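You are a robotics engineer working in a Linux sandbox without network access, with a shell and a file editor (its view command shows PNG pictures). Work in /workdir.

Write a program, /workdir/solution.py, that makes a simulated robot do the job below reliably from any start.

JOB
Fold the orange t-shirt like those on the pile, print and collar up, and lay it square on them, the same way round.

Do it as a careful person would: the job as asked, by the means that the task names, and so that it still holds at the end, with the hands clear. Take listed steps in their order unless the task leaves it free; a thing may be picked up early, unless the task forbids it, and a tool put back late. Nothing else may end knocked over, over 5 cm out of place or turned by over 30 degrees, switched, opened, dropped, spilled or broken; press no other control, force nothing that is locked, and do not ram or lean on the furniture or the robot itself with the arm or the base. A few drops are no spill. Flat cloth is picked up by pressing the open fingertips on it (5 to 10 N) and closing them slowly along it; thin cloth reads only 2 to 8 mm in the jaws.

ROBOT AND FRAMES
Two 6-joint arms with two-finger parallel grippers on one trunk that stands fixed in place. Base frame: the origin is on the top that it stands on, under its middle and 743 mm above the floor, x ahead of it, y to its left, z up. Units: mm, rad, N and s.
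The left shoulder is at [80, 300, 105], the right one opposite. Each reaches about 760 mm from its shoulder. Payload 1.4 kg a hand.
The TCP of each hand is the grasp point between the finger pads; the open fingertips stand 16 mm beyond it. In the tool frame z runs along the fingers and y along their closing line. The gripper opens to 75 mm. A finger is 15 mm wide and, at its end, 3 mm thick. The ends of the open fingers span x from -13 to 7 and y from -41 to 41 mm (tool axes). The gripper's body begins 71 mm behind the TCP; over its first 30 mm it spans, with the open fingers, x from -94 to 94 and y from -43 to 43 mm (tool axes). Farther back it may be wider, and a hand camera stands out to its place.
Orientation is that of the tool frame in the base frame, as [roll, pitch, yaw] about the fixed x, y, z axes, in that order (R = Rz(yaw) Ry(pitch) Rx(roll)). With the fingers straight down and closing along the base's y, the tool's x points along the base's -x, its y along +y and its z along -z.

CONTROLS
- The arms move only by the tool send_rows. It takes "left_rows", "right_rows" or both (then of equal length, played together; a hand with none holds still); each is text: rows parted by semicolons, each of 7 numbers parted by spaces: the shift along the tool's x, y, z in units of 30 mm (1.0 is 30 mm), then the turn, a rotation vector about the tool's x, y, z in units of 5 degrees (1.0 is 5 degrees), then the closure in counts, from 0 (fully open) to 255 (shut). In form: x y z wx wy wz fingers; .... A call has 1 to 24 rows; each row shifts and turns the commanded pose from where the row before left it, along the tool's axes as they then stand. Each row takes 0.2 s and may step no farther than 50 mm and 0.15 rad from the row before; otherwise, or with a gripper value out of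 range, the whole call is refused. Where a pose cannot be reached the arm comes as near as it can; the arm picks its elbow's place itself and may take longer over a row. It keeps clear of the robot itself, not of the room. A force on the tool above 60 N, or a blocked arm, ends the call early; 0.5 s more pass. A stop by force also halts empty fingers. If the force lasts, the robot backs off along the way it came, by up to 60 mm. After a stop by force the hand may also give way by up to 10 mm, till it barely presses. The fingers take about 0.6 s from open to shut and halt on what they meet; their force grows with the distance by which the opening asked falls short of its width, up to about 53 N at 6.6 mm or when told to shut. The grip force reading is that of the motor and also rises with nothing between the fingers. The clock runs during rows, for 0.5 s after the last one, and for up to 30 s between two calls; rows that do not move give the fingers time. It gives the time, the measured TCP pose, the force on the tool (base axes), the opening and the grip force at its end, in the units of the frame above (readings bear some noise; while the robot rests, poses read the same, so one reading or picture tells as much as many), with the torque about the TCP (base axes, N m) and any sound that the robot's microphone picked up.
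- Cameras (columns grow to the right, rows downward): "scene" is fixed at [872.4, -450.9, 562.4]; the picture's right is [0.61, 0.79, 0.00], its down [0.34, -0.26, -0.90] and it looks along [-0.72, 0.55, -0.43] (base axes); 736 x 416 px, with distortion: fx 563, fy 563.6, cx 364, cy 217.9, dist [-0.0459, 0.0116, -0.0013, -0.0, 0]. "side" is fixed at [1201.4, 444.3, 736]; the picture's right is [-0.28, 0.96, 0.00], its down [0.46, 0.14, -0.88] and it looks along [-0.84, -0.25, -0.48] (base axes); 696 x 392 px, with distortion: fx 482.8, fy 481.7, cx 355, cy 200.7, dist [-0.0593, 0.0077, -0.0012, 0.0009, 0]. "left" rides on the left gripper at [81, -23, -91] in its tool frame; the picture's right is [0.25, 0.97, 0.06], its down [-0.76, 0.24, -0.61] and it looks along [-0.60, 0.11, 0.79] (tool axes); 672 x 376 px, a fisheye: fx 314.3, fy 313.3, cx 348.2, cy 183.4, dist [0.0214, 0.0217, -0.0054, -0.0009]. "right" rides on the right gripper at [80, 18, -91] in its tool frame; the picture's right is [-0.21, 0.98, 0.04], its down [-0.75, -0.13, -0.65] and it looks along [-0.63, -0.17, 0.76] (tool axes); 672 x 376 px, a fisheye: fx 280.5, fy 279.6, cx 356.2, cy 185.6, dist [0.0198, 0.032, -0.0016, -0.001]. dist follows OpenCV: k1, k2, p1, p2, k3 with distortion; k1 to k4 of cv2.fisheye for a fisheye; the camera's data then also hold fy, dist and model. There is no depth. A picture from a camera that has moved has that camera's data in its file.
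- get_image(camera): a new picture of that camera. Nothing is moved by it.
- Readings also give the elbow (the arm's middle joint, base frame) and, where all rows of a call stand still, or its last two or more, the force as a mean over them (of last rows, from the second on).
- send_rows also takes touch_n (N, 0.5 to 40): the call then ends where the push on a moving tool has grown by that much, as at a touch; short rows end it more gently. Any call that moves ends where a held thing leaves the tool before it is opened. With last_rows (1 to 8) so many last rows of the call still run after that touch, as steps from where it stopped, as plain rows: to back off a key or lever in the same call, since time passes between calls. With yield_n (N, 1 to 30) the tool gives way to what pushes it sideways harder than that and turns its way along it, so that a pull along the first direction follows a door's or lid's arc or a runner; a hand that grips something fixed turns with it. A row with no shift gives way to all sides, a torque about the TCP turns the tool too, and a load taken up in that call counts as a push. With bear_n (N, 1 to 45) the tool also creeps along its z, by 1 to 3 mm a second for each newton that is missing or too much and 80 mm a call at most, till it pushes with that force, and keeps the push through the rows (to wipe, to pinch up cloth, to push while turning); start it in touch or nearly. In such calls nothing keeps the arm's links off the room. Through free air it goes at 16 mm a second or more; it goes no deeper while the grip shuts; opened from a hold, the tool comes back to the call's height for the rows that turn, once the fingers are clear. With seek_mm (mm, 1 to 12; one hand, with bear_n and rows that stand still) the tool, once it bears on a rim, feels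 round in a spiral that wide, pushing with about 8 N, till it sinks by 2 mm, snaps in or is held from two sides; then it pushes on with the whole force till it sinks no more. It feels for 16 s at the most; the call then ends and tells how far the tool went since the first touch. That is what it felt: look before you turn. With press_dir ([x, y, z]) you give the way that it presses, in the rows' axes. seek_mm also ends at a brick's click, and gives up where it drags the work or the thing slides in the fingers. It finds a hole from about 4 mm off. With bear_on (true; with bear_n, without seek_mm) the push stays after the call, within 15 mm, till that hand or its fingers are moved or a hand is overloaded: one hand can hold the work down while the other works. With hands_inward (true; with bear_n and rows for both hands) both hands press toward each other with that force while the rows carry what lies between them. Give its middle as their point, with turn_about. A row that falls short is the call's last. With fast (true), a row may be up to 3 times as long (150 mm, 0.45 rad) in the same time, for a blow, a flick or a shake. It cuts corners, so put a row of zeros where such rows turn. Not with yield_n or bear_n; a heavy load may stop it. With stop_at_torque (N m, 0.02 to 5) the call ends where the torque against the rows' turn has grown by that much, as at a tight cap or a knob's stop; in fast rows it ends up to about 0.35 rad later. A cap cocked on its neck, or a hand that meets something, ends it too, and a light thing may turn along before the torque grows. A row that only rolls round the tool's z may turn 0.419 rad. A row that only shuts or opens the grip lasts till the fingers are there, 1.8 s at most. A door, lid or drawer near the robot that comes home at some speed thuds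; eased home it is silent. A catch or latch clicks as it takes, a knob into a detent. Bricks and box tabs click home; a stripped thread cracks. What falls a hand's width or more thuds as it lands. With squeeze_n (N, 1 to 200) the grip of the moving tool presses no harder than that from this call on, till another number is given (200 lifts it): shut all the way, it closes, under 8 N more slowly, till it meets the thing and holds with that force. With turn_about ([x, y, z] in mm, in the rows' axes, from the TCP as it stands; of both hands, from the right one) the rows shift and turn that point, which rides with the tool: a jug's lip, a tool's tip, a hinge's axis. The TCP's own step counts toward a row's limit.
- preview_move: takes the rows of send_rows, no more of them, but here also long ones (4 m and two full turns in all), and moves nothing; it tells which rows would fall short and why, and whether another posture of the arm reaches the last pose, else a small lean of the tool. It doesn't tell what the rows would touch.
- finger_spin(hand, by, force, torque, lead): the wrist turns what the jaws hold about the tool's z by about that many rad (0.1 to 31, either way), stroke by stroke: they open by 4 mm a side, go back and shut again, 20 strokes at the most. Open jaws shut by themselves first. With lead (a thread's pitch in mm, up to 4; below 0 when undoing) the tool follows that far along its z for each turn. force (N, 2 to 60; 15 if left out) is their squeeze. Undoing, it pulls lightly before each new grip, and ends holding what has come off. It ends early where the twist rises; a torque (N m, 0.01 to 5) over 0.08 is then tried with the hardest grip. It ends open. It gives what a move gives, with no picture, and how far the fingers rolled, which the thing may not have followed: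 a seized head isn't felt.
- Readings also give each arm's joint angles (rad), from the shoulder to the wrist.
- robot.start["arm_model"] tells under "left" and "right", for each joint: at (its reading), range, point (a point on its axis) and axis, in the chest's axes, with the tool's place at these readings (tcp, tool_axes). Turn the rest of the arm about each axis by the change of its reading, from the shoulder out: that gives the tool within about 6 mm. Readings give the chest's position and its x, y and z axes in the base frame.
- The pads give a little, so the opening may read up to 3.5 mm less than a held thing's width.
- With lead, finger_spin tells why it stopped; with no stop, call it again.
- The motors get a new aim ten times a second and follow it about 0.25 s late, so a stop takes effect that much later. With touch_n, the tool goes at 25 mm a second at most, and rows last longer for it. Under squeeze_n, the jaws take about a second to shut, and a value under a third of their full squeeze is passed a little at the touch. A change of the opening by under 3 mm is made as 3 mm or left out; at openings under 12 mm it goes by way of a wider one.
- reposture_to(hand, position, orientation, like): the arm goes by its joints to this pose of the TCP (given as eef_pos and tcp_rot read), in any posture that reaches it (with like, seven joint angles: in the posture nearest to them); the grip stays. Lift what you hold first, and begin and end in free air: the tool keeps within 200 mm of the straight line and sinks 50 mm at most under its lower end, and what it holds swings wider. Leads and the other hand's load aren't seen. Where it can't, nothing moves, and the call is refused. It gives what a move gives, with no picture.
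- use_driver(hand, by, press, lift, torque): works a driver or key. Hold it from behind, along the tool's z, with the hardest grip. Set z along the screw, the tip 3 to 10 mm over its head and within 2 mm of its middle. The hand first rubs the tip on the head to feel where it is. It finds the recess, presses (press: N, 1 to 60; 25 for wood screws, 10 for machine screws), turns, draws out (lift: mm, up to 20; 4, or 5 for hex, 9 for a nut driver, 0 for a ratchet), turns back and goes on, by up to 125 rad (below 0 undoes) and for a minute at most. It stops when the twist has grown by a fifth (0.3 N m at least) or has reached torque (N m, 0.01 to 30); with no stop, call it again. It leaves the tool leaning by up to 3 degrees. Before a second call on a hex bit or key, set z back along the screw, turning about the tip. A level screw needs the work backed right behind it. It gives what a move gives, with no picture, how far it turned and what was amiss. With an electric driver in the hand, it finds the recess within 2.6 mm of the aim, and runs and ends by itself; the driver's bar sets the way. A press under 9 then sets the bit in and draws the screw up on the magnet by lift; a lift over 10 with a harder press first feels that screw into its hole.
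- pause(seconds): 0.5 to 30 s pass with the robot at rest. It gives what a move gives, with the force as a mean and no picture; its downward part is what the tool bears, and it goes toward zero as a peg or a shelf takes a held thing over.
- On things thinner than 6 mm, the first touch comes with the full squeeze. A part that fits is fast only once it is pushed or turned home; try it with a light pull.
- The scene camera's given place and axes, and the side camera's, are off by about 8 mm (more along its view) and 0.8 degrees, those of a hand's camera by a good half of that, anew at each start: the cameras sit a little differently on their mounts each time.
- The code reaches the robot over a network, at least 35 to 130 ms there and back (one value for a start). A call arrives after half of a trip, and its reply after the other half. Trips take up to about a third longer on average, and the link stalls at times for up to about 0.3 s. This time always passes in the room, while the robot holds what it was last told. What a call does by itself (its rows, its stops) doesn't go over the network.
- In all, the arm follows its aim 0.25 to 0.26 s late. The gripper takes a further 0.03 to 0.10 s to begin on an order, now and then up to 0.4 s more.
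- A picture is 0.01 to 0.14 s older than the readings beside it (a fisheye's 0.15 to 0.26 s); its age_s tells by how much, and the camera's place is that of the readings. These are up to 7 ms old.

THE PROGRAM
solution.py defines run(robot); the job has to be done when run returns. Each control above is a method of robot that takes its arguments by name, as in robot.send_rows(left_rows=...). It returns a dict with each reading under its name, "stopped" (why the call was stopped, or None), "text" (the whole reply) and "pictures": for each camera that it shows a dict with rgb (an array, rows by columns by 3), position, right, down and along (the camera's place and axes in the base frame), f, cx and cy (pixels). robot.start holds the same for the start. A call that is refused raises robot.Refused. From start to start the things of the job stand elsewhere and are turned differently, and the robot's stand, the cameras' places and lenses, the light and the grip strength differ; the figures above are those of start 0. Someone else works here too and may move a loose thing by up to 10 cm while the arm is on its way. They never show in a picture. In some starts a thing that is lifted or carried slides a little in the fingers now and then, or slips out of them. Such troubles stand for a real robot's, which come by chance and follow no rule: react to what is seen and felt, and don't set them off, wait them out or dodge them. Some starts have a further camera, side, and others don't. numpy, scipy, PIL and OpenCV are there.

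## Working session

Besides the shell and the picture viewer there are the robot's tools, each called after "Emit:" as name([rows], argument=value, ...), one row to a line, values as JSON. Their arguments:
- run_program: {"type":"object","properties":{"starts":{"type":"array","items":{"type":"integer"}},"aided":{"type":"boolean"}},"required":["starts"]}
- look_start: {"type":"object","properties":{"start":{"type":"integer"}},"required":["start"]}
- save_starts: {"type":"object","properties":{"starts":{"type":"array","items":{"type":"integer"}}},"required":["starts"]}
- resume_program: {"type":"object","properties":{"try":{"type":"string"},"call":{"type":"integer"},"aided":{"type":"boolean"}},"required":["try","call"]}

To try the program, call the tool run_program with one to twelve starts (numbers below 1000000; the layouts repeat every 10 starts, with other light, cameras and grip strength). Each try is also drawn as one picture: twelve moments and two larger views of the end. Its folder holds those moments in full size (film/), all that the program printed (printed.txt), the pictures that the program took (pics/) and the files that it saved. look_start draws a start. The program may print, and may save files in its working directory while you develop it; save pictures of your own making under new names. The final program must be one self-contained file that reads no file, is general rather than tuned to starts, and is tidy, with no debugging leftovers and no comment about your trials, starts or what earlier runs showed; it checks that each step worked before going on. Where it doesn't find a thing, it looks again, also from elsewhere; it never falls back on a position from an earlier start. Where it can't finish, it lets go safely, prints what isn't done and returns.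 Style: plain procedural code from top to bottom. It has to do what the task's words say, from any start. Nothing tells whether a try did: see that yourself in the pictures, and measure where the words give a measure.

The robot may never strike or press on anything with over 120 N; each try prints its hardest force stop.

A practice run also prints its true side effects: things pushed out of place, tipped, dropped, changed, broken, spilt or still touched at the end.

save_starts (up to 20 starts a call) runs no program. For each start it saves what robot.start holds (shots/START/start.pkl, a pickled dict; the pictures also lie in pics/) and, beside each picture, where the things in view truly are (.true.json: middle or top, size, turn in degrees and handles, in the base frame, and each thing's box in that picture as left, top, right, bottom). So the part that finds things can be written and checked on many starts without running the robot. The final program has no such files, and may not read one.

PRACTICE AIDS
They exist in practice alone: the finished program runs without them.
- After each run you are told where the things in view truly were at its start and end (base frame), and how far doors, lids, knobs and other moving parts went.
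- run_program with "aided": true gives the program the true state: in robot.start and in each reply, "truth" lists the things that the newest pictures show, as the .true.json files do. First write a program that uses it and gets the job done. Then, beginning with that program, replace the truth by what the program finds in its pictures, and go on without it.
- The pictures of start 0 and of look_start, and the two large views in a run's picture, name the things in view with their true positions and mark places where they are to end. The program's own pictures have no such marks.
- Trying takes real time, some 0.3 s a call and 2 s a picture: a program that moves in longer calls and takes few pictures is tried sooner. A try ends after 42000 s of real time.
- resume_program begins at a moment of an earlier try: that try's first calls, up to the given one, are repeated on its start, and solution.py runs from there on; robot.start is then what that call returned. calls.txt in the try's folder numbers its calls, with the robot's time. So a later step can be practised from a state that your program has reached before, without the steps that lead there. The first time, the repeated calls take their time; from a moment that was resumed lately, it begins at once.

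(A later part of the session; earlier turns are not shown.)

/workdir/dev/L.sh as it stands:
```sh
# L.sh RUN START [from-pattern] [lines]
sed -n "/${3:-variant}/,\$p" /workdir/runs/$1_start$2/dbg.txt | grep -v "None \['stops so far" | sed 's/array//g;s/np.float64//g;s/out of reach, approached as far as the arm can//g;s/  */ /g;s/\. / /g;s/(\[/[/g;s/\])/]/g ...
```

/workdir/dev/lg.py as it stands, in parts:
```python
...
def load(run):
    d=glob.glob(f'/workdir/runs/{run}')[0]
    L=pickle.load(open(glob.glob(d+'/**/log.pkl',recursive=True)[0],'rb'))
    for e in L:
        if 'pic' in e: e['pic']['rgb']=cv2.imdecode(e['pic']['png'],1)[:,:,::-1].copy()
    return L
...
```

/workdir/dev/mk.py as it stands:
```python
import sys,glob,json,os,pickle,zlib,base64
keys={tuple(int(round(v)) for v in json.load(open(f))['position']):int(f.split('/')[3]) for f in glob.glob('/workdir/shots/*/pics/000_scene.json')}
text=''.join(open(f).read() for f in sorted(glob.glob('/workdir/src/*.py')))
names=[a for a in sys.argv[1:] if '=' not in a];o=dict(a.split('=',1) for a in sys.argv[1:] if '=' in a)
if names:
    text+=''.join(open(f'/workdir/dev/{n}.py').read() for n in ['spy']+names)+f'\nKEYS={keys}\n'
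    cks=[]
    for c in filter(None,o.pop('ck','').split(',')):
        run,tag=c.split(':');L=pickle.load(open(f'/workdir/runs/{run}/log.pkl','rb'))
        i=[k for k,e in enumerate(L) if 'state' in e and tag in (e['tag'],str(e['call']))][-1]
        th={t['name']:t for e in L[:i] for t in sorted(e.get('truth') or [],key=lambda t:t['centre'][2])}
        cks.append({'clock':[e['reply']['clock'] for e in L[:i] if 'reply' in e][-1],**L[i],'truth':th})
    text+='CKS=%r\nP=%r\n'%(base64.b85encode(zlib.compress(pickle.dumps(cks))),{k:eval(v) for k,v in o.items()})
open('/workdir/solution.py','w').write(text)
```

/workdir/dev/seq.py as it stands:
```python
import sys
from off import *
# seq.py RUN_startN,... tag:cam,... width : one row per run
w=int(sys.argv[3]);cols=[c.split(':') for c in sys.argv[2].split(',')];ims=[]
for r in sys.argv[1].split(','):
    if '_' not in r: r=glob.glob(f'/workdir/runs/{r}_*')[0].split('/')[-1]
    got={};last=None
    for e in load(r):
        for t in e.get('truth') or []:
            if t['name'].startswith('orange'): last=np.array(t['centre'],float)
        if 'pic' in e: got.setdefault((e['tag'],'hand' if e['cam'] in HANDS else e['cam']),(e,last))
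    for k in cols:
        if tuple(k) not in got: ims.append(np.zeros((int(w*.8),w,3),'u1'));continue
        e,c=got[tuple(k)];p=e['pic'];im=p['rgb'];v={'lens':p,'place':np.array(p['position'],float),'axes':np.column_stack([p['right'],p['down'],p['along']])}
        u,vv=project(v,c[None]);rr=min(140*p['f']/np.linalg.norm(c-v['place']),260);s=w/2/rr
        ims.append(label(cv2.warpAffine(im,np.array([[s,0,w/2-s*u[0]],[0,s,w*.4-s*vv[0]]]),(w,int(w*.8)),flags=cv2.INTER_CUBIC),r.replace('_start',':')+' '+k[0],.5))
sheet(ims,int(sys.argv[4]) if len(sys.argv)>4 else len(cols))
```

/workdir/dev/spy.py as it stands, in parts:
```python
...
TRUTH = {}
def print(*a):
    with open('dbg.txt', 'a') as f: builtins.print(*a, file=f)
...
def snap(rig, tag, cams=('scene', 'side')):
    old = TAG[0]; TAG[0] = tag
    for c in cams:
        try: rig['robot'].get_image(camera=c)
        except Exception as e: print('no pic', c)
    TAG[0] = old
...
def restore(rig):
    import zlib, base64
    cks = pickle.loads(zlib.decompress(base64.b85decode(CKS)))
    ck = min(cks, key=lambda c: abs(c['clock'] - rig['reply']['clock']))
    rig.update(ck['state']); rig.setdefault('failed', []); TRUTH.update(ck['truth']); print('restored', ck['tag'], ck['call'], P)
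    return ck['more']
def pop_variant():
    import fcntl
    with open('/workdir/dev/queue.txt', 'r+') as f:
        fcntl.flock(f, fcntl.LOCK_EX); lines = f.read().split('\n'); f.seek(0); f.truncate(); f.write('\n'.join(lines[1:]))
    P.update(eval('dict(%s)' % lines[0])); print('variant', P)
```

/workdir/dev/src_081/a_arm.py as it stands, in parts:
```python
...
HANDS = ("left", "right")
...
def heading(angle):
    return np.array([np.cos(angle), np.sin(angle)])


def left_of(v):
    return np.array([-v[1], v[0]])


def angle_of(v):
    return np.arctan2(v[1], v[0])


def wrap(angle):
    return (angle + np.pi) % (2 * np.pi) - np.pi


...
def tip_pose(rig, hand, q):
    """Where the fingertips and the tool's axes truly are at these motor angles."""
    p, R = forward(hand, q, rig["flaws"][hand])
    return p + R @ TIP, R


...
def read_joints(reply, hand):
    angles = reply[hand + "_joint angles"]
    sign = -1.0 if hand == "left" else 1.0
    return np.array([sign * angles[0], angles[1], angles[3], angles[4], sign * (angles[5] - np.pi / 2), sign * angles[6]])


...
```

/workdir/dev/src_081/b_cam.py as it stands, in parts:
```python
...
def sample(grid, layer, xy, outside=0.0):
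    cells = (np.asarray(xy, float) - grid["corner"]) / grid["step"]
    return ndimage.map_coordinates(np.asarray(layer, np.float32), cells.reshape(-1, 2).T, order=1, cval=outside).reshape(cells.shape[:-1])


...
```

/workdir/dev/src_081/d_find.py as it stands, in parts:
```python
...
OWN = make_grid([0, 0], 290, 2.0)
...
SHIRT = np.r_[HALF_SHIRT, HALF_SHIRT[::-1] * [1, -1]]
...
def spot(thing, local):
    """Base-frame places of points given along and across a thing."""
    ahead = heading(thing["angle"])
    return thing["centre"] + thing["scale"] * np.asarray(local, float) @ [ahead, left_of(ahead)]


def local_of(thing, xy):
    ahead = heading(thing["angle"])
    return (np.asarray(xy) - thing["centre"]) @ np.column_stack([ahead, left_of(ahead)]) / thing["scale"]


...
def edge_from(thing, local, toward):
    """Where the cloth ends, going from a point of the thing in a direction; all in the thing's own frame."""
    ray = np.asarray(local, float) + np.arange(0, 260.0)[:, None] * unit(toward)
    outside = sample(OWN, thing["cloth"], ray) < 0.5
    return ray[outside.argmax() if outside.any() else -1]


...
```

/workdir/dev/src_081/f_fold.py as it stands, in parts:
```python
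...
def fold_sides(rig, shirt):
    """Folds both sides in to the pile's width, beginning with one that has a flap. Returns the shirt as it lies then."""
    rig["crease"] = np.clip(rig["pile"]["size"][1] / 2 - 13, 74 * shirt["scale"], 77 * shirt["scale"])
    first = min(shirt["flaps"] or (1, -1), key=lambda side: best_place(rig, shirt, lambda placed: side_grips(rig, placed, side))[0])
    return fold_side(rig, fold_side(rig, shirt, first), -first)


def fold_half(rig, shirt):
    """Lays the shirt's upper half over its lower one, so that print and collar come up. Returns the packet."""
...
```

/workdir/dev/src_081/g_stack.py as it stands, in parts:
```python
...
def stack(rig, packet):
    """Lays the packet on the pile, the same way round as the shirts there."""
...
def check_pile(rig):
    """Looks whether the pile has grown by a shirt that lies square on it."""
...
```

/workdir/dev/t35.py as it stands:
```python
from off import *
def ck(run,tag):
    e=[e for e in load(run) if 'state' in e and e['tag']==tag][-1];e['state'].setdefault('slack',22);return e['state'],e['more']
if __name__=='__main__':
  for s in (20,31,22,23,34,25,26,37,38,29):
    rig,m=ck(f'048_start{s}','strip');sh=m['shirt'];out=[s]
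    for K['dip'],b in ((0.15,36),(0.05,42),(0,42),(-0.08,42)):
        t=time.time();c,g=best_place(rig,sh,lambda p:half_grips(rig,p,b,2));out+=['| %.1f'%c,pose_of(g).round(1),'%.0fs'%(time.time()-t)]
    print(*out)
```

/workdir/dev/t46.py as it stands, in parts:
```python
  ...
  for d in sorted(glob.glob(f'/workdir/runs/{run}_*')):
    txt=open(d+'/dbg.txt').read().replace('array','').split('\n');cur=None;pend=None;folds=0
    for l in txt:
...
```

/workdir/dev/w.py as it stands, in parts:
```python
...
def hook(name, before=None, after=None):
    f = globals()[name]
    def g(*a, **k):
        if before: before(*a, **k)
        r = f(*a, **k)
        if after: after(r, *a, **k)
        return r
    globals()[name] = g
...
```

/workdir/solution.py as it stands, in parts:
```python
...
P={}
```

View /workdir/v/a.jpg

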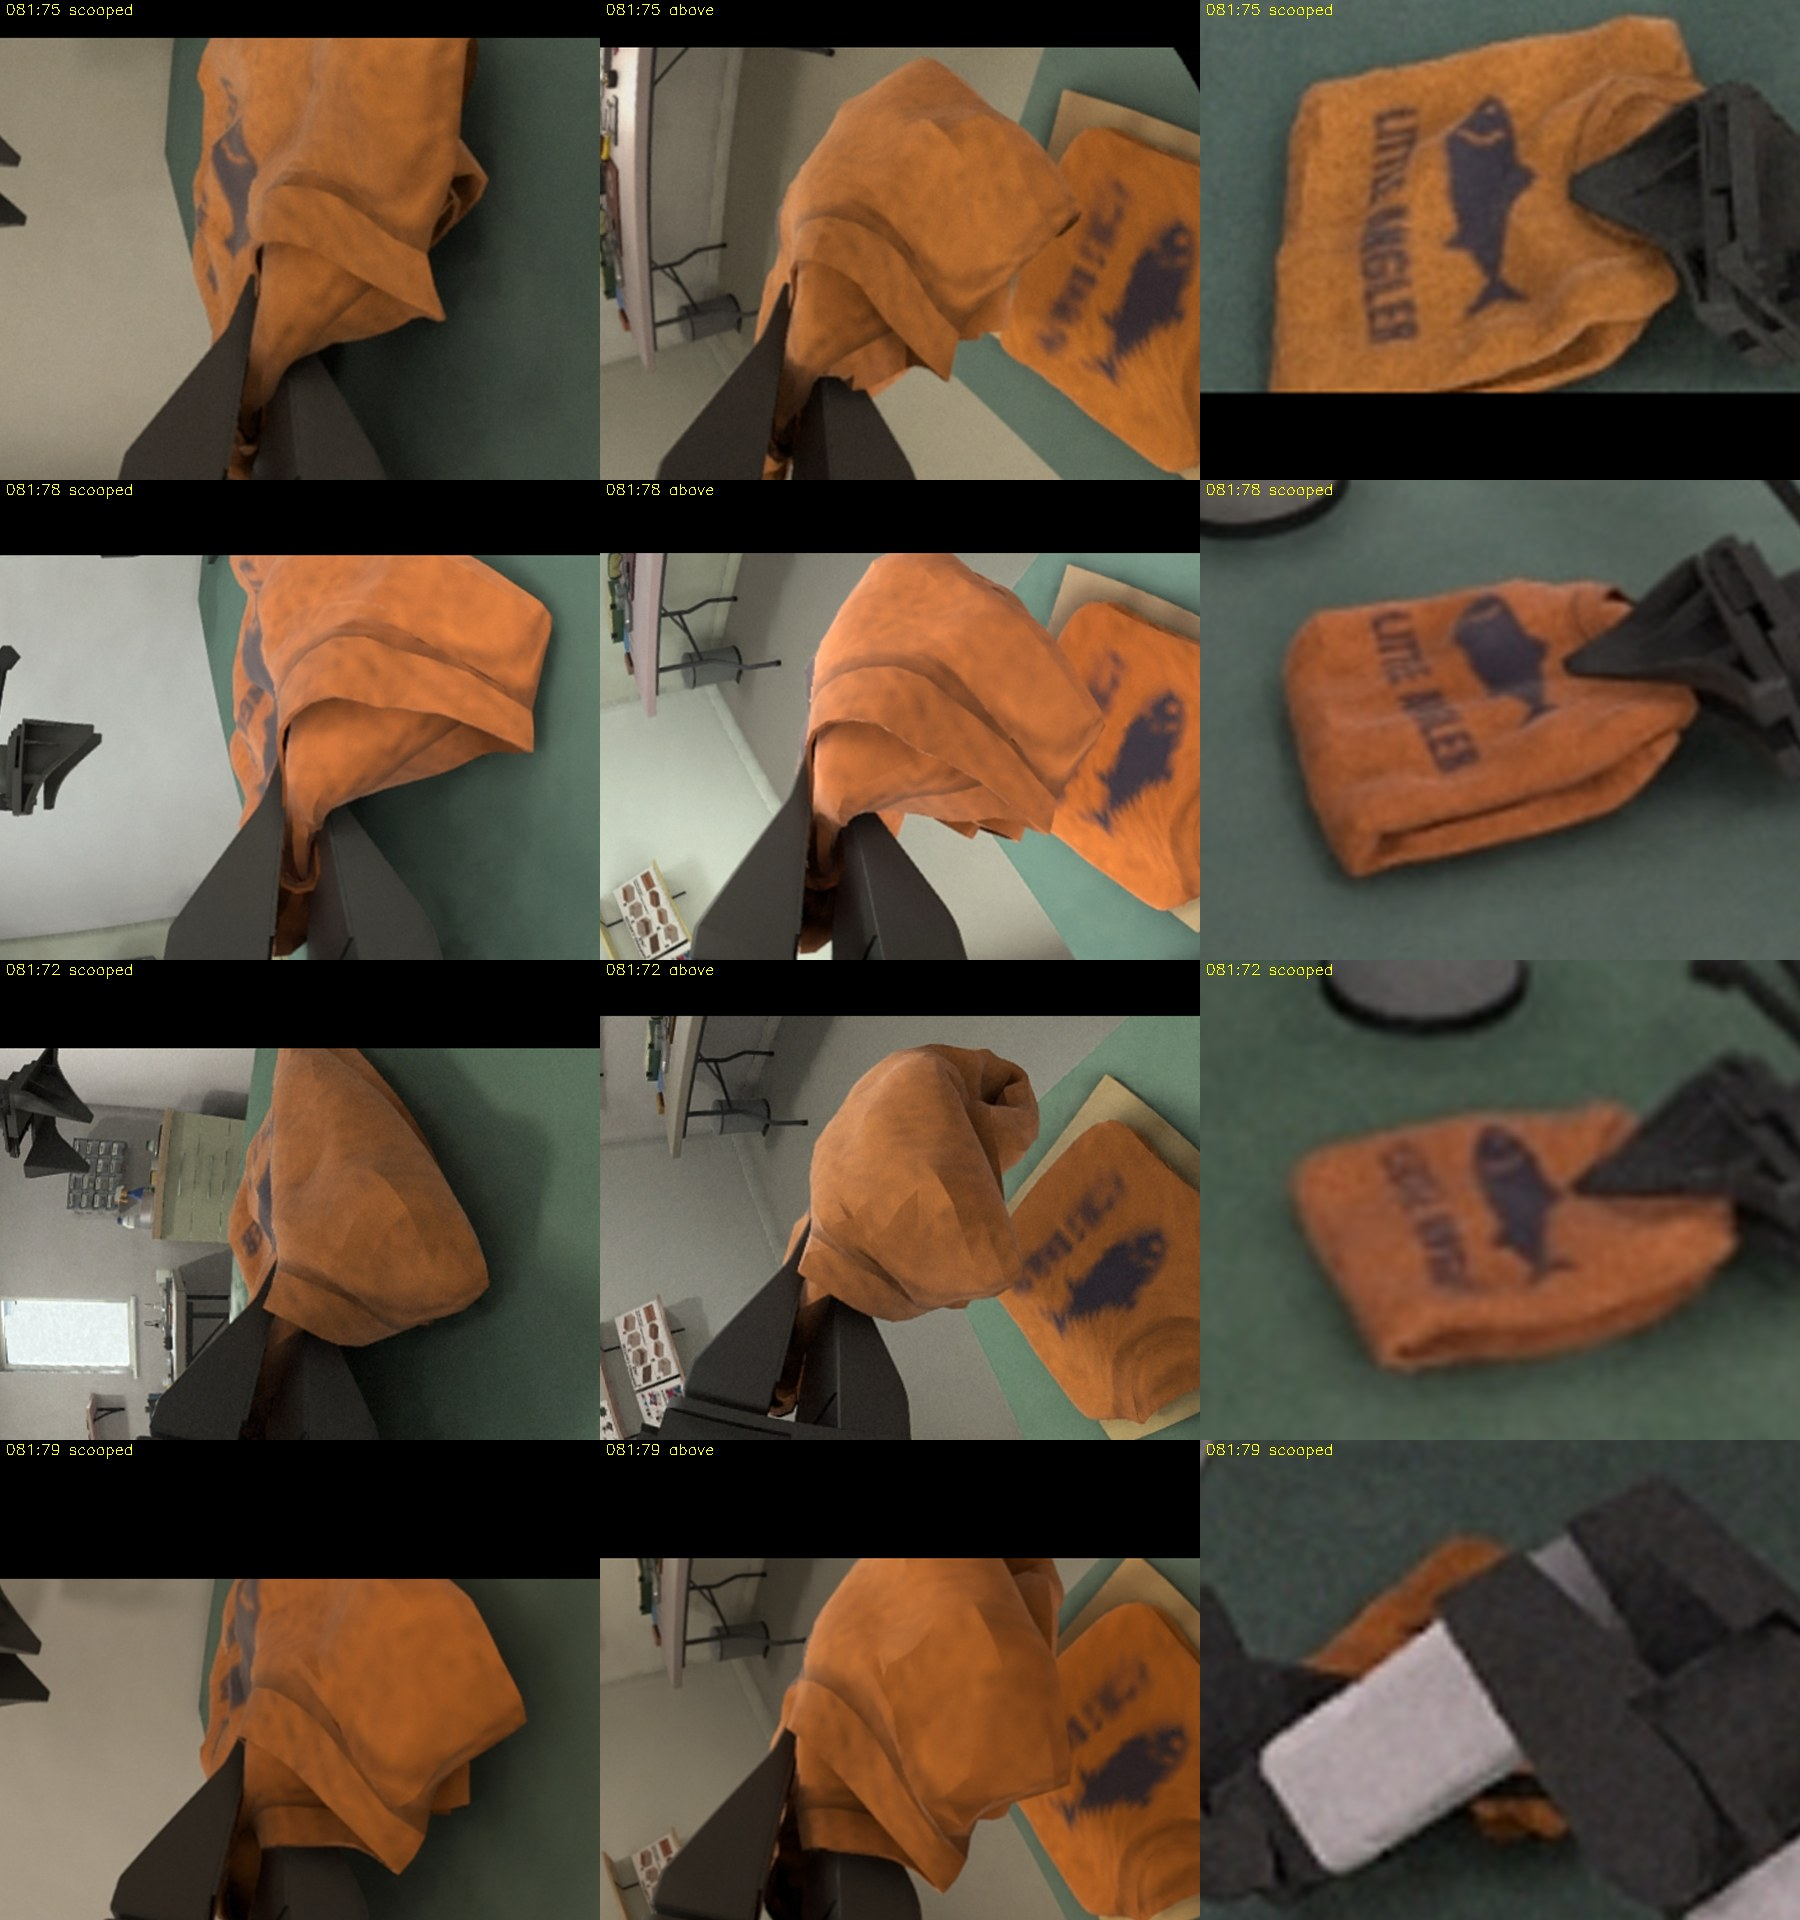

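```bash
cd /workdir/dev; cat t44.py; python t44.py 081; python res.py 081: 4 480 p >/dev/null
```

```text
from t35 import *
for run in sys.argv[1:]:
  for d in sorted(glob.glob(f'/workdir/runs/{run}_*')):
    r=d.split('/')[-1];L=pickle.load(open(d+'/log.pkl','rb'))
    i=[k for k,e in enumerate(L) if 'state' in e and e['tag']=='scoop']
    if not i: continue
    e=L[i[-1]];p=e['more']['packet'];T=truths(L[:i[-1]]);o=T['orange club t-shirt'];t=T['shirt board']['centre'][2]-7
    f=lambda x:' '.join('%3d'%round(v) for v in np.ravel(x));g=lambda q:f([*local_of(p,q[:2]),q[2]-t])
    n=local_of(p,o['neck'][:2])[0];h=local_of(p,np.array(o['own_corners'])[:2,:2])[:,0]
    o2=truths(L)['orange club t-shirt'];P=e['state']['pile'];n2=local_of(P,o2['neck'][:2])[0];h2=local_of(P,np.array(o2['own_corners'])[:2,:2])[:,0]
    print(r,'len/2 %3d'%(p['size'][0]/2),'| neck',g(o['neck']),'| hem',g(o['own_corners'][0]),',',g(o['own_corners'][1]),'| over',f(n-h),'-> laid',f(n2-h2), 'neck-mean',f(n-local_of(p,o['centre'][:2])[0]),f(n2-local_of(P,o2['centre'][:2])[0]))
print({k:v for k,v in T['folded club t-shirt'].items()})
081_start70 len/2  99 | neck  82   9  23 | hem  93  16  18 ,  96 -20  14 | over -12 -15 -> laid  -9  22 neck-mean  87  26
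081_start71 len/2  96 | neck  88   4  16 | hem  74  12  12 ,  71  -3  17 | over  14  17 -> laid   7  12 neck-mean  93  86
081_start72 len/2  94 | neck  88   2  15 | hem  76   9  15 ,  73  -6  12 | over  12  15 -> laid   7  10 neck-mean  96  86
081_start73 len/2  98 | neck  93  21   9 | hem  75  33  16 ,  53 -11  12 | over  18  39 -> laid   6  28 neck-mean  98  90
081_start74 len/2  96 | neck  79   7  12 | hem  71  26  14 ,  72 -12  17 | over   8   7 -> laid   8   5 neck-mean  95  96
081_start75 len/2  98 | neck  89  -4   4 | hem  72   6  13 ,  70 -27  12 | over  17  20 -> laid   6  16 neck-mean  95  86
081_start76 len/2  96 | neck  89 -12  14 | hem  72  15  13 ,  82 -24  16 | over  17   7 -> laid  18  37 neck-mean  94 103
081_start77 len/2  95 | neck  88   3   7 | hem  71  20  14 ,  75 -13  11 | over  16  12 -> laid  19  12 neck-mean  95 100
081_start78 len/2  97 | neck  89  16   3 | hem  66  12  11 ,  61 -16   9 | over  23  28 -> laid   8  16 neck-mean  95  83
081_start79 len/2  96 | neck  90   7  11 | hem  81  21  11 ,  74 -11  10 | over   9  16 -> laid   8  10 neck-mean  95  92
081_start80 len/2  95 | neck  90  -9   9 | hem  80   5  12 ,  76 -28  11 | over   9  13 -> laid   9   8 neck-mean  95  95
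081_start86 len/2  94 | neck  87  -3  14 | hem  73   8  16 ,  80 -25  17 | over  14   7 -> laid  15  98 neck-mean  94 101
{'name': 'folded club t-shirt', 'centre': [565.0, -538.0, 35.0], 'corners': [[459.0, -589.0, 34.0], [569.0, -656.0, 31.0], [678.0, -519.0, 43.0], [535.0, -433.0, 42.0]], 'top_z': 46.0}
```

View /workdir/v/a.jpg

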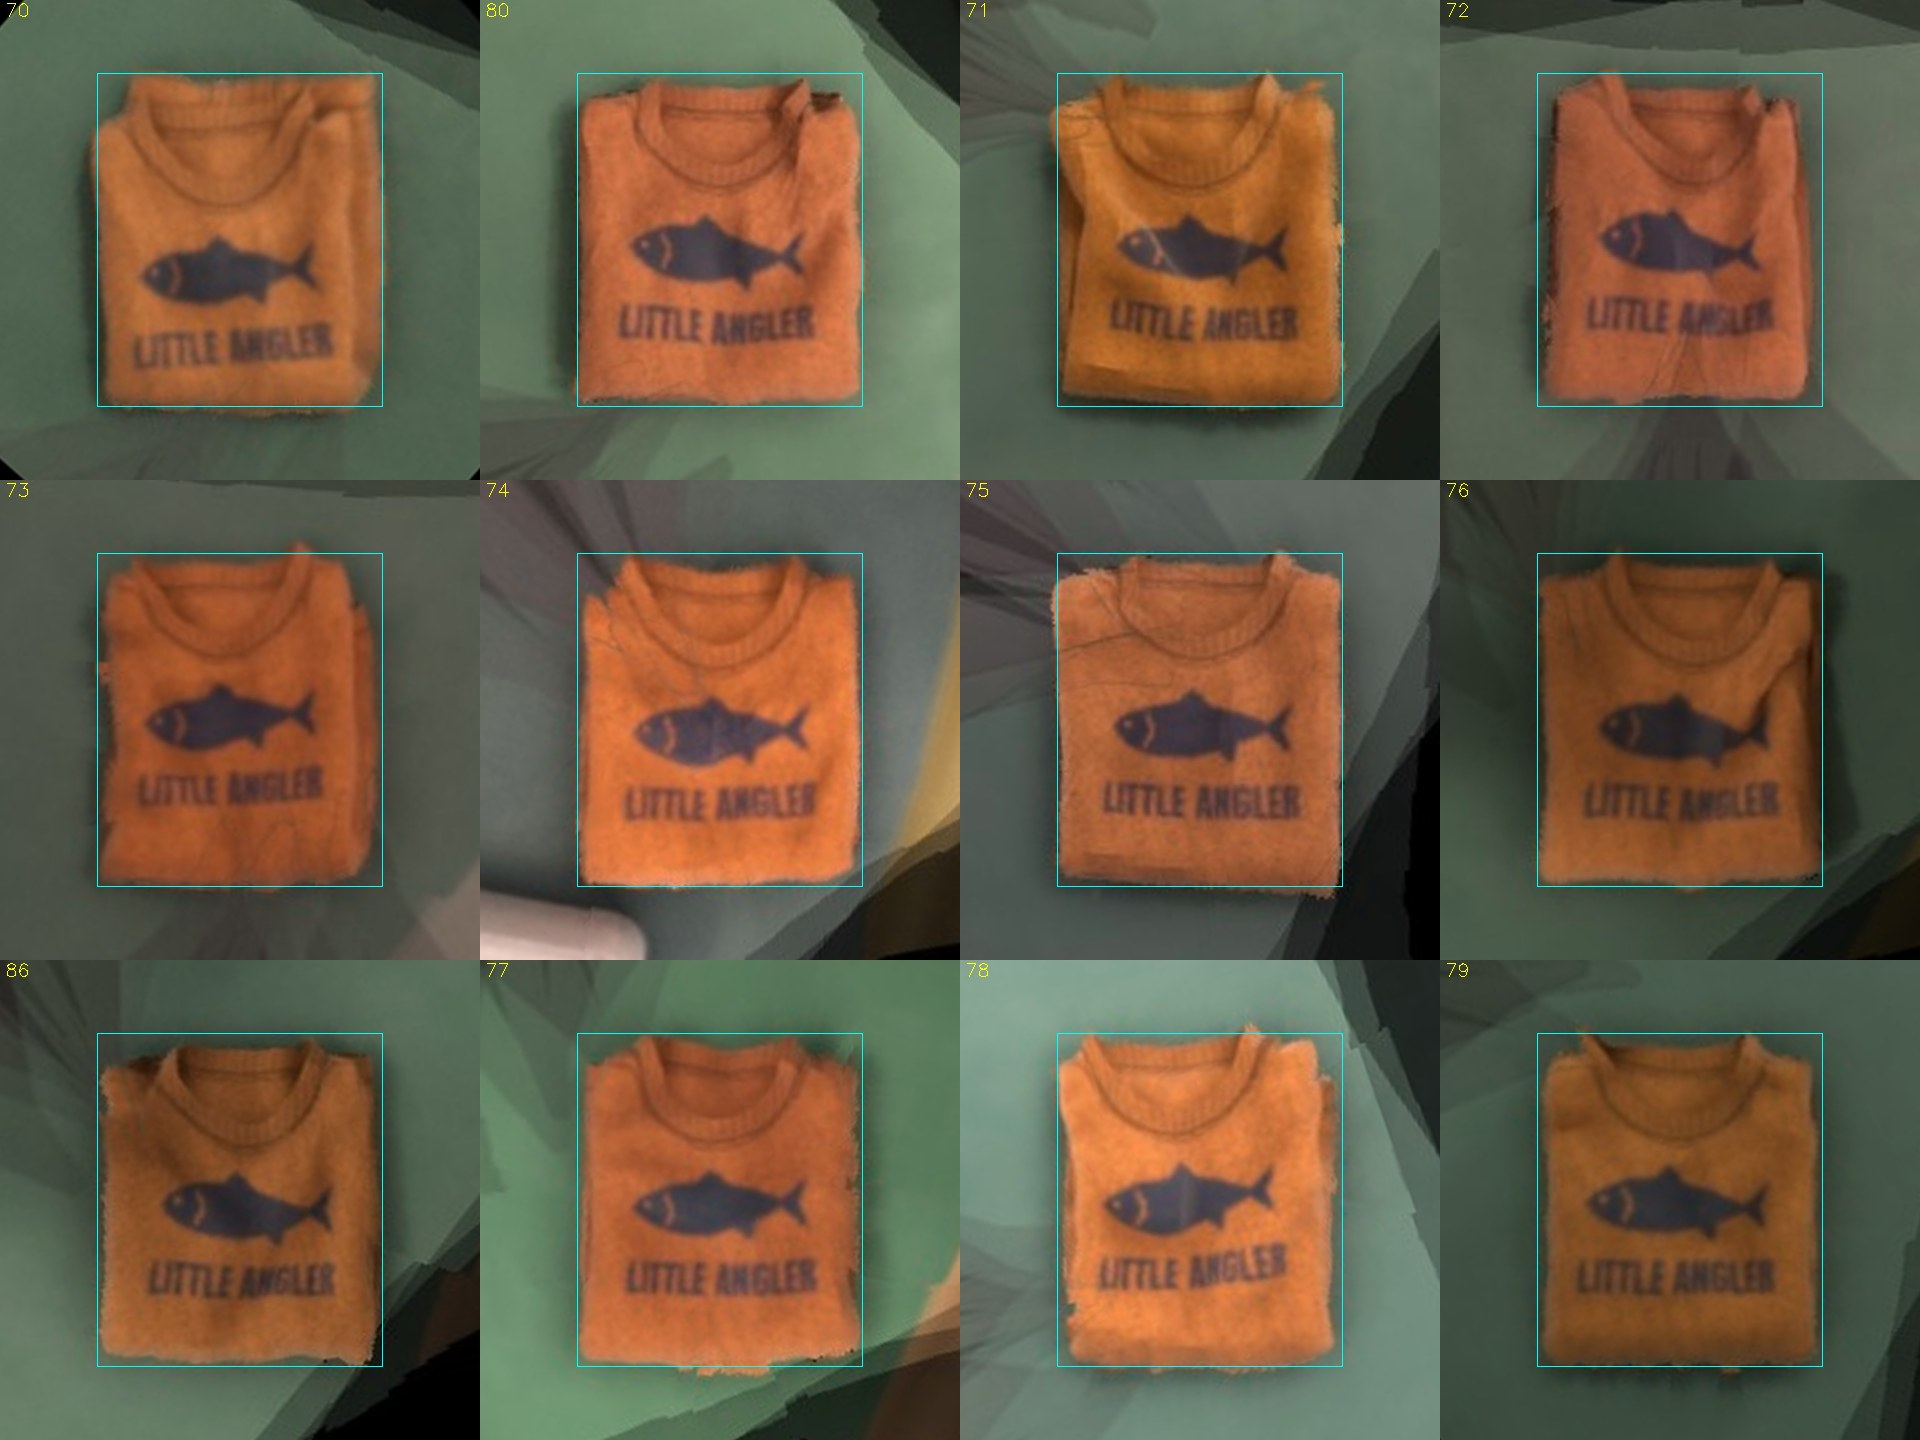

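```bash
cd /workdir/dev; cat > t54.py <<'EOF'
from t35 import *
import re
# the half fold: true neck and hem corners before and after, in the frame of the strip as it was seen
ims=[]
for run in sys.argv[1:]:
  for d in sorted(glob.glob(f'/workdir/runs/{run}_*'),key=lambda s:s[-1]):
    r=d.split('/')[-1];L=pickle.load(open(d+'/log.pkl','rb'))
    i=[k for k,e in enumerate(L) if 'state' in e and e['tag']=='packet']
    if not i: continue
    maps=[e for e in L[:i[0]] if 'map' in e];pk=L[i[0]]['more']['packet']
    pre=[e for e in maps if len(e['lines'][0])==len(SHIRT)][-1];post=maps[-1]
    l=pre['lines'][0];hem=(l[0]+l[-1])/2;neck=(l[8]+l[9])/2;sc=np.linalg.norm(neck-hem)/388
    S={'centre':hem+(neck-hem)*200/388,'angle':angle_of(neck-hem),'scale':1}
    f=lambda x:' '.join('%4d'%round(v) for v in np.ravel(x));a,b=(e['things']['orange club t-shirt'] for e in (pre,post))
    m=pre['map'];n=m['height'].shape[0];cl=np.unpackbits(m['cloth'])[:n*n].reshape(n,n);S['cloth']=sample(m,cl,spot(S,OWN['xy']))>.5
    ed=np.array([[edge_from(S,(v,0),(0,s))[1] for v in (-180,-100,0,80,150)] for s in (-1,1)])
    print(r[:3],r[-2:],'at',f([*S['centre'],np.degrees(S['angle'])]),'mid',f(ed.mean(0)),'| neck',f(local_of(S,a['neck'][:2])),'->',f(local_of(S,b['neck'][:2])),'| hem moved',f((local_of(S,np.array(b['own_corners'])[:2,:2])-local_of(S,np.array(a['own_corners'])[:2,:2])).mean(0)),'| in packet',f(local_of(pk,b['neck'][:2])[1]),f(np.degrees(wrap(pk['angle']-S['angle']-np.pi))))
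EOF
python t54.py 081 069; W=250 sh L.sh 081 78 "CHECKPOINT strip" 32 | grep -v "^best\|^short\|edges"
```

```text
081 70 at  351   27 -153 mid   -4    0    1    1    0 | neck  181   -1 -> -184  -14 | hem moved    6    3 | in packet   15    0
081 80 at  284   58   26 mid   -2    0    0    1   -1 | neck  192   -1 -> -181   -4 | hem moved    5   -3 | in packet   -2    0
081 71 at  322   48  158 mid   -2   -1    1    0   -1 | neck  184   -3 -> -190   -5 | hem moved    8    1 | in packet    9   -1
081 72 at  263   55   25 mid    2    0   -1    0   -2 | neck  186    3 -> -190   -7 | hem moved    5   -1 | in packet    9    0
081 73 at  364  106  166 mid   -5    0    2    1   -1 | neck  196    0 -> -191  -20 | hem moved    3    2 | in packet   11    4
081 74 at  283   16  -32 mid    0   -1    0    1   -1 | neck  194    4 -> -178    4 | hem moved    5    1 | in packet   -5    2
081 75 at  354  151  167 mid   -4    0    1   -1   -1 | neck  182   -1 -> -197   -5 | hem moved    6    5 | in packet   -2    2
081 76 at  346 -100   27 mid    1    0    0    0   -2 | neck  183    6 -> -193    7 | hem moved    9   -4 | in packet  -13    2
081 86 at  353 -159   16 mid    1   -1   -1    0   -2 | neck  183    5 -> -189    6 | hem moved   12    2 | in packet   -6   -1
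081 77 at  357   71  159 mid    1   -1    0    0   -1 | neck  185   -2 -> -193    2 | hem moved    5   -1 | in packet   -4   -1
081 78 at  360  136  156 mid   -1    0    1    1    0 | neck  185   -2 -> -205  -16 | hem moved    6    3 | in packet   15    1
081 79 at  351  154  150 mid    1    0    0    0    0 | neck  184   -1 -> -195   -3 | hem moved    3    2 | in packet    6   -2
069 50 at  344   50 -152 mid   -2   -1    2    1   -3 | neck  180   -1 -> -179   -7 | hem moved    8    2 | in packet    4    3
069 60 at  278   52   32 mid   -3   -1    3    4   -8 | neck  187   -9 -> -188  -23 | hem moved    8    1 | in packet   12    3
069 51 at  329  -37  148 mid   -1    0    1    1    0 | neck  186   -5 -> -193   -7 | hem moved    7    2 | in packet   11    0
069 52 at  263   73  -47 mid   -2    1    1    0    0 | neck  185    0 -> -209   -3 | hem moved   11   -4 | in packet    3    0
069 53 at  326   65  150 mid    0    0    0    2    1 | neck  195    2 -> -191   -8 | hem moved    5   -3 | in packet    8    1
069 54 at  283    7  -30 mid   -1    0    0    0    0 | neck  193   -2 -> -188   -4 | hem moved   10    1 | in packet    2    1
069 55 at  333   81  155 mid   -1   -2    3    2   -3 | neck  184   -4 -> -195  -14 | hem moved    1    1 | in packet   12    1
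069 65 at  328   90  155 mid    0   -1    1    1    0 | neck  182   -1 -> -208   -3 | hem moved    3    0 | in packet    0    1
069 66 at  355 -127   22 mid    3    0   -1    0   -1 | neck  185    6 -> -173   11 | hem moved    2    3 | in packet   -8   -3
069 57 at  334   62  -25 mid    1    0    0    0    2 | neck  187   -4 -> -196  -13 | hem moved   12    1 | in packet   12    1
069 58 at  316  157  -27 mid    1    0    1    0   -1 | neck  189    0 -> -187   -4 | hem moved    7    1 | in packet    3    2
069 59 at  336   94  168 mid    0   -1    0    0    0 | neck  185   -1 -> -195   -8 | hem moved    7    0 | in packet    4    2
CHECKPOINT strip 187
choose 20.8 limit 5.4 None
choose 2.0 limit 3.0 [(2.0)], {'right': ([232., 2.], [-0.92, -0.38, 0 ], [-0.15, 0.36, -0.92]), 'left': ([240., 241.], [-0.92, 0.38, 0 ], [ 0.22, 0.52, -0.83])})
slide 12
== slid seen call 212 clock 290.3 real 1157
 (359,136) 155 scale 1.0 covered 0.97
choose 4.1 limit 5.4 [(4.1)], {'left': ([242., 251.], [-0.98, 0.17, -0.05], [-0.03, -0.4 , -0.92]), 'right': ([199., 147.], [-0.91, 0.41, -0.05], [ 0.27, 0.5 , -0.82])})
== pinch True call 219 clock 311.1 real 1282
 left [241.1 250.1 -1.6] off [ 1.4 -12.5 15.6] q [ 0.32 -0.03 2.49 0.84 0.4 -1.03] F [-1.3, 2.5, 11.8] w 4.2
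 right [195.8 150.1 0 ] off [ 7 35.2 36.6] q [1.3 0.45 1.79 0.3 0.1 0.04] F [-1.6, 0.0, 10.6] w 3.7
== lead True call 220 clock 312.5 real 1317
 left [259.7 241.5 61.2] off [-0.6 -1.5 -1.8] q [ 0.26 -0.11 2.27 1.11 0.42 -1.1 ] F [-0.2, 0.1, -0.1] w 4.1
 right [218.6 141 59.3] off [ 1.4 1.9 -2.1] q [1.25 0.37 1.65 0.53 0.08 0 ] F [0.3, 0.4, -0.8] w 3.7
== lead True call 221 clock 314.0 real 1348
 left [343.4 205.3 125.3] off [ 0.3 -0.2 -2.2] q [ 0.06 0.1 1.8 1.28 0.42 -1.31] F [-1.7, -0.1, -1.8] w 4.1
 right [301.1 105 122.3] off [ 3.4 2.3 -2.1] q [ 1.02 0.35 1.44 0.75 -0.04 -0.18] F [0.5, 2.2, 1.3] w 3.7
== lead True call 222 clock 315.2 real 1374
 left [445.7 158.6 124.4] off [-0.7 -0.1 0.1] q [-0.08 0.49 1.29 1.34 0.42 -1.46] F [-2.9, 0.0, -1.1] w 4.1
 right [400.6 58.3 122.7] off [2.4 1.1 1.2] q [ 0.77 0.45 1.29 0.81 -0.19 -0.4 ] F [-1.4, -0.8, -0.7] w 3.7
== lead True call 223 clock 316.8 real 1411
 left [515 128.1 35.7] off [0.5 0.2 3.2] q [-0.13 0.83 1.08 1.18 0.42 -1.52] F [-0.7, 0.6, 0.9] w 4.1
 right [467.4 29.8 37.4] off [2.9 2.6 5 ] q [ 0.62 0.62 1.38 0.58 -0.27 -0.53] F [2.3, 2.3, 0.9] w 3.7
== fold seen call 237 clock 331.7 real 1471
 (465,87) -23 scale 1.0 size [197.29 155.14] top 29.72 print 4686.75
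CHECKPOINT packet 240
== pile seen call 258 clock 351.9 real 1493
 (584,415) 170 scale 1.0 size [198.63 175.13] top 48.32 print 5049.0
```

```bash
cd /workdir/dev; cat > t55.py <<'EOF'
from t35 import *
import re
X=[];Y=[]
for run in sys.argv[1:]:
  for d in sorted(glob.glob(f'/workdir/runs/{run}_*'),key=lambda s:s[-1]):
    r=d.split('/')[-1];L=pickle.load(open(d+'/log.pkl','rb'));txt=open(d+'/dbg.txt').read()
    i=[k for k,e in enumerate(L) if 'state' in e and e['tag']=='packet']
    if not i: continue
    maps=[e for e in L[:i[0]] if 'map' in e];pk=L[i[0]]['more']['packet']
    pre=[e for e in maps if len(e['lines'][0])==len(SHIRT)][-1];post=maps[-1]
    l=pre['lines'][0];hem=(l[0]+l[-1])/2;neck=(l[8]+l[9])/2
    S={'centre':hem+(neck-hem)*200/388,'angle':angle_of(neck-hem),'scale':1}
    f=lambda x:' '.join('%4d'%round(v) for v in np.ravel(x));a,b=(e['things']['orange club t-shirt'] for e in (pre,post))
    line=[l for l in txt[:txt.index('CHECKPOINT packet')].split('\n') if l.startswith('choose')][-1]
    A=[np.array(x.split(','),float) for x in re.findall(r'array\(\[([^\]]*)\]',line)];G=sorted([A[:3],A[3:]],key=lambda g:local_of(S,g[0])[1])
    u=heading(S['angle']);v=left_of(u)
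    tw=[np.arctan((g[1][:2]@v)/(g[1][:2]@u)) for g in G];ln=[g[2][:2]@v for g in G]
    hm=(local_of(S,np.array(b['own_corners'])[:2,:2])-local_of(S,np.array(a['own_corners'])[:2,:2])).mean(0)
    dv=local_of(S,b['neck'][:2])[1]-local_of(S,a['neck'][:2])[1]
    over=local_of(S,np.array(b['own_corners'])[:2,:2])[:,0].mean()-local_of(S,b['neck'][:2])[0]
    print(r[:3],r[-2:],'at',f([*S['centre'],np.degrees(S['angle'])]),'twist',np.round(tw,2),'lean',np.round(ln,2),'dv',f([dv,hm[1]]),'over',f(over),'grips',f([local_of(S,g[0])[0] for g in G]))
    X.append([1,*tw,*ln]);Y.append(dv-hm[1])
X=np.array(X);Y=np.array(Y);c=np.linalg.lstsq(X,Y,rcond=None)[0];print(c,Y.std(),(Y-X@c).std())
EOF
ls ../runs | cut -c1-3 | uniq -c | awk '$1>5' | tr '\n' ' '; python t55.py 081 069 060
```

```text
      8 005      10 007       8 008      12 017      12 018      12 020      12 046      12 047      12 048      12 060      12 069      12 081 081 70 at  351   27 -153 twist [-0. -0.] lean [ 0.56 -0.39] dv  -13    3 over   -1 grips  154  150
081 80 at  284   58   26 twist [-0.25 -0.01] lean [ 0.54 -0.39] dv   -3   -3 over   11 grips  151  150
081 71 at  322   48  158 twist [0.01 0.25] lean [ 0.56 -0.38] dv   -1    1 over   14 grips  153  153
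081 72 at  263   55   25 twist [-0. -0.] lean [ 0.56 -0.39] dv  -10   -1 over   14 grips  152  153
081 73 at  364  106  166 twist [ 0.25 -0.  ] lean [ 0.54 -0.39] dv  -20    2 over   28 grips  149  150
081 74 at  283   16  -32 twist [0.   0.24] lean [ 0.39 -0.55] dv    0    1 over    6 grips  153  155
081 75 at  354  151  167 twist [0. 0.] lean [ 0.39 -0.56] dv   -4    5 over   18 grips  151  155
081 76 at  346 -100   27 twist [-0.24 -0.  ] lean [ 0.54 -0.39] dv    1   -4 over   13 grips  150  154
081 86 at  353 -159   16 twist [-0.25  0.  ] lean [ 0.38 -0.57] dv    0    2 over   10 grips  149  151
081 77 at  357   71  159 twist [-0. -0.] lean [ 0.39 -0.56] dv    4   -1 over   14 grips  149  150
081 78 at  360  136  156 twist [0.25 0.  ] lean [ 0.38 -0.57] dv  -14    3 over   26 grips  155  151
081 79 at  351  154  150 twist [0.25 0.25] lean [ 0.38 -0.55] dv   -2    2 over   13 grips  153  149
069 50 at  344   50 -152 twist [-0.   -0.25] lean [ 0.56 -0.38] dv   -6    2 over   -5 grips  151  147
069 60 at  278   52   32 twist [-0.25  0.  ] lean [ 0.54 -0.39] dv  -14    1 over   12 grips  149  148
069 51 at  329  -37  148 twist [0.25 0.  ] lean [ 0.38 -0.56] dv   -2    2 over   11 grips  155  151
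069 52 at  263   73  -47 twist [-0.01  0.25] lean [ 0.39 -0.55] dv   -3   -4 over   30 grips  157  151
069 53 at  326   65  150 twist [0.   0.25] lean [ 0.56 -0.37] dv  -10   -3 over   28 grips  152  149
069 54 at  283    7  -30 twist [0.01 0.25] lean [ 0.39 -0.55] dv   -2    1 over   17 grips  155  153
069 55 at  333   81  155 twist [0.25 0.25] lean [ 0.55 -0.37] dv  -10    1 over   11 grips  152  153
069 65 at  328   90  155 twist [-0.01  0.25] lean [ 0.39 -0.55] dv   -2    0 over   26 grips  153  151
069 66 at  355 -127   22 twist [-0.26  0.  ] lean [ 0.54 -0.39] dv    5    3 over    9 grips  149  154
069 57 at  334   62  -25 twist [-0.    0.25] lean [ 0.39 -0.55] dv   -9    1 over   23 grips  150  150
069 58 at  316  157  -27 twist [-0.    0.25] lean [ 0.56 -0.38] dv   -4    1 over   14 grips  150  154
069 59 at  336   94  168 twist [-0. -0.] lean [ 0.56 -0.39] dv   -7    0 over   13 grips  149  151
060 30 at  330   40 -152 twist [-0.   -0.25] lean [ 0.56 -0.38] dv  -13    2 over   20 grips  147  144
060 40 at  334   33 -151 twist [ 0.01 -0.26] lean [ 0.56 -0.38] dv  -17   -2 over   19 grips  149  148
060 41 at  343  -49  152 twist [0.25 0.  ] lean [ 0.38 -0.56] dv   -5    2 over   19 grips  148  149
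060 42 at  271   42   25 twist [-0.25  0.25] lean [ 0.55 -0.37] dv   -5   -3 over   28 grips  147  145
060 43 at  329  164  -26 twist [0.   0.25] lean [ 0.56 -0.38] dv  -12   -4 over   25 grips  142  147
060 44 at  336   40 -152 twist [-0.   -0.25] lean [ 0.56 -0.38] dv   -4    2 over   24 grips  146  152
060 45 at  285   65  -28 twist [0.25 0.25] lean [ 0.38 -0.55] dv   -6    3 over   21 grips  147  139
060 46 at  350 -130 -163 twist [0. 0.] lean [ 0.57 -0.39] dv    0   -3 over   57 grips  149  156
060 56 at  354 -133 -161 twist [-0. -0.] lean [ 0.56 -0.39] dv    9   -3 over   74 grips  155  148
060 47 at  333   79  -14 twist [-0. -0.] lean [ 0.39 -0.57] dv    0   -3 over   29 grips  152  148
060 48 at  318  151  -25 twist [-0.25  0.25] lean [ 0.54 -0.55] dv    2    4 over   24 grips  147  143
060 49 at  340  101  151 twist [0.25 0.25] lean [ 0.38 -0.55] dv   -2    6 over   20 grips  149  146
[ -8.78 -20.61   7.7   -5.89 -12.67] 7.00409625378395 6.086879777041002
```

```bash
cd /workdir/dev; cat > e21.py <<'EOF'

# true neck at each stage of the half fold
HALF = []
def neck(rig, tag):
    if not HALF: return
    snap(rig, tag, ['scene', 'side'] + (['left', 'right'] if P.get('pics') else []))
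    t = TRUTH['orange club t-shirt']; S = HALF[-1]
    print('NECK', tag, local_of(S, t['neck'][:2]).round(), t['neck'][2], 'hem', local_of(S, np.array(t['own_corners'])[:2, :2]).mean(0).round(), 'tips', *[local_of(S, tip_pose(rig, h, read_joints(rig['reply'], h))[0][:2]).round() for h in HANDS])
def room_made(r, rig, *a):
    HALF.clear()
    if r[1] and 'sides' in r[0] and max(map(abs, r[0]['sides'])) < 150 and len(r[1]) == 2: HALF.append(r[0]); neck(rig, 'before')
hook('make_room', after=room_made)
hook('touch_down', after=lambda r, rig, *a: neck(rig, 'down'))
hook('pinch', after=lambda r, rig, *a: neck(rig, 'pinched'))
hook('lead', after=lambda r, rig, plan, part: neck(rig, 'lead%d' % part.start))
hook('let_go', after=lambda r, rig, *a: (neck(rig, 'free'), HALF.clear()))
EOF
cat > e22.py <<'EOF'

def main(rig):
    m = restore(rig); pop_variant(); globals().update({k: v for k, v in P.items() if k.isupper()})
    if 'shirt' in m:
        shirt = m['shirt']
        if max(map(abs, shirt['sides'])) > 150: shirt = fold_sides(rig, shirt)
        if P.get('until') == 'strip': return
        m['packet'] = fold_half(rig, shirt)
        if P.get('until') == 'packet': return
    stack(rig, m['packet']); check_pile(rig)
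EOF
echo "until='packet',pics=1" > queue.txt; python mk.py w e21 e22 ck=081_start78:strip
```

```text
(no output)
```

Emit:
resume_program(try="081_start78", call=187, aided=true)

```text
start 78: the program ran to its end; ended at 340 s after 93 calls; force stops 0; side effects: none; picture: runs/082_start78/film.png
truly, at the start (base frame, mm): orange club t-shirt middle [321.0, 184.0, -6.0], its own corners (two of the hem, then the upper outer ends) [[575.0, 197.0, -6.0], [409.0, -55.0, -6.0], [109.0, 47.0, -5.0], [363.0, 432.0, -5.0]], the middle of its top edge [170.0, 283.0, -6.0], 100% lying open; folded club t-shirt middle [587.0, 413.0, 33.0]; folded club t-shirt middle [583.0, 410.0, 14.0]; shirt board middle [583.0, 411.0, -2.0], turned 81.0 degrees; shirt basket middle [332.0, 605.0, 25.0], turned 64.0 degrees
truly, at the end (base frame, mm): orange club t-shirt middle [453.0, 90.0, 7.0], its own corners (two of the hem, then the upper outer ends) [[526.0, 76.0, 7.0], [512.0, 49.0, 1.0], [500.0, 83.0, 1.0], [455.0, 24.0, 11.0]], the middle of its top edge [547.0, 65.0, 1.0], 25% lying open; folded club t-shirt middle [587.0, 413.0, 33.0]; folded club t-shirt middle [583.0, 410.0, 14.0]; shirt board middle [583.0, 411.0, -2.0], turned 81.0 degrees
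```

```bash
cd /workdir/dev; W=220 sh L.sh 082 78 variant 60 | grep "NECK\|choose\|scale"; python seq.py 082_start78 down:side,pinched:side,lead3:side,lead6:side,lead9:side,free:side,pinched:hand,lead3:hand,lead9:hand 560 3
```

```text
choose 20.8 limit 5.4 None
choose 2.0 limit 3.0 [(2.0)], {'right': ([232., 2.], [-0.92, -0.38, 0 ], [-0.15, 0.36, -0.92]), 'left': ([240., 241.], [-0.92, 0.38, 0 ], [ 0.22, 0.52, -0.83])})
 (359,136) 155 scale 1.0 covered 0.98
choose 4.1 limit 5.4 [(4.1)], {'left': ([242., 252.], [-0.98, 0.17, -0.05], [-0.03, -0.4 , -0.92]), 'right': ([199., 148.], [-0.91, 0.41, -0.05], [ 0.27, 0.5 , -0.82])})
NECK before [184 -1.] -6.0 hem [-184 -2.] tips [ 65 -192.] [-100 89.]
NECK down [182 -1.] -6.0 hem [-184 -2.] tips [181 -52.] [178 60.]
NECK pinched [160 -6.] 2.0 hem [-176 1.] tips [155 -53.] [155 55.]
NECK lead0 [135 -10.] 60.0 hem [-176 1.] tips [133 -55.] [130 54.]
NECK lead3 [ 45 -11.] 125.0 hem [-176 1.] tips [ 42 -56.] [41 53.]
NECK lead6 [-66 -10.] 124.0 hem [-176 1.] tips [-69 -57.] [-69 56.]
NECK lead9 [-139 -11.] 35.0 hem [-176 2.] tips [-145 -55.] [-141 54.]
NECK free [-200 -12.] 1.0 hem [-176 2.] tips [-142 -68.] [-139 74.]
 (459,89) -23 scale 1.0 size [193.95 155.83] top 30.39 print 4614.75
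```

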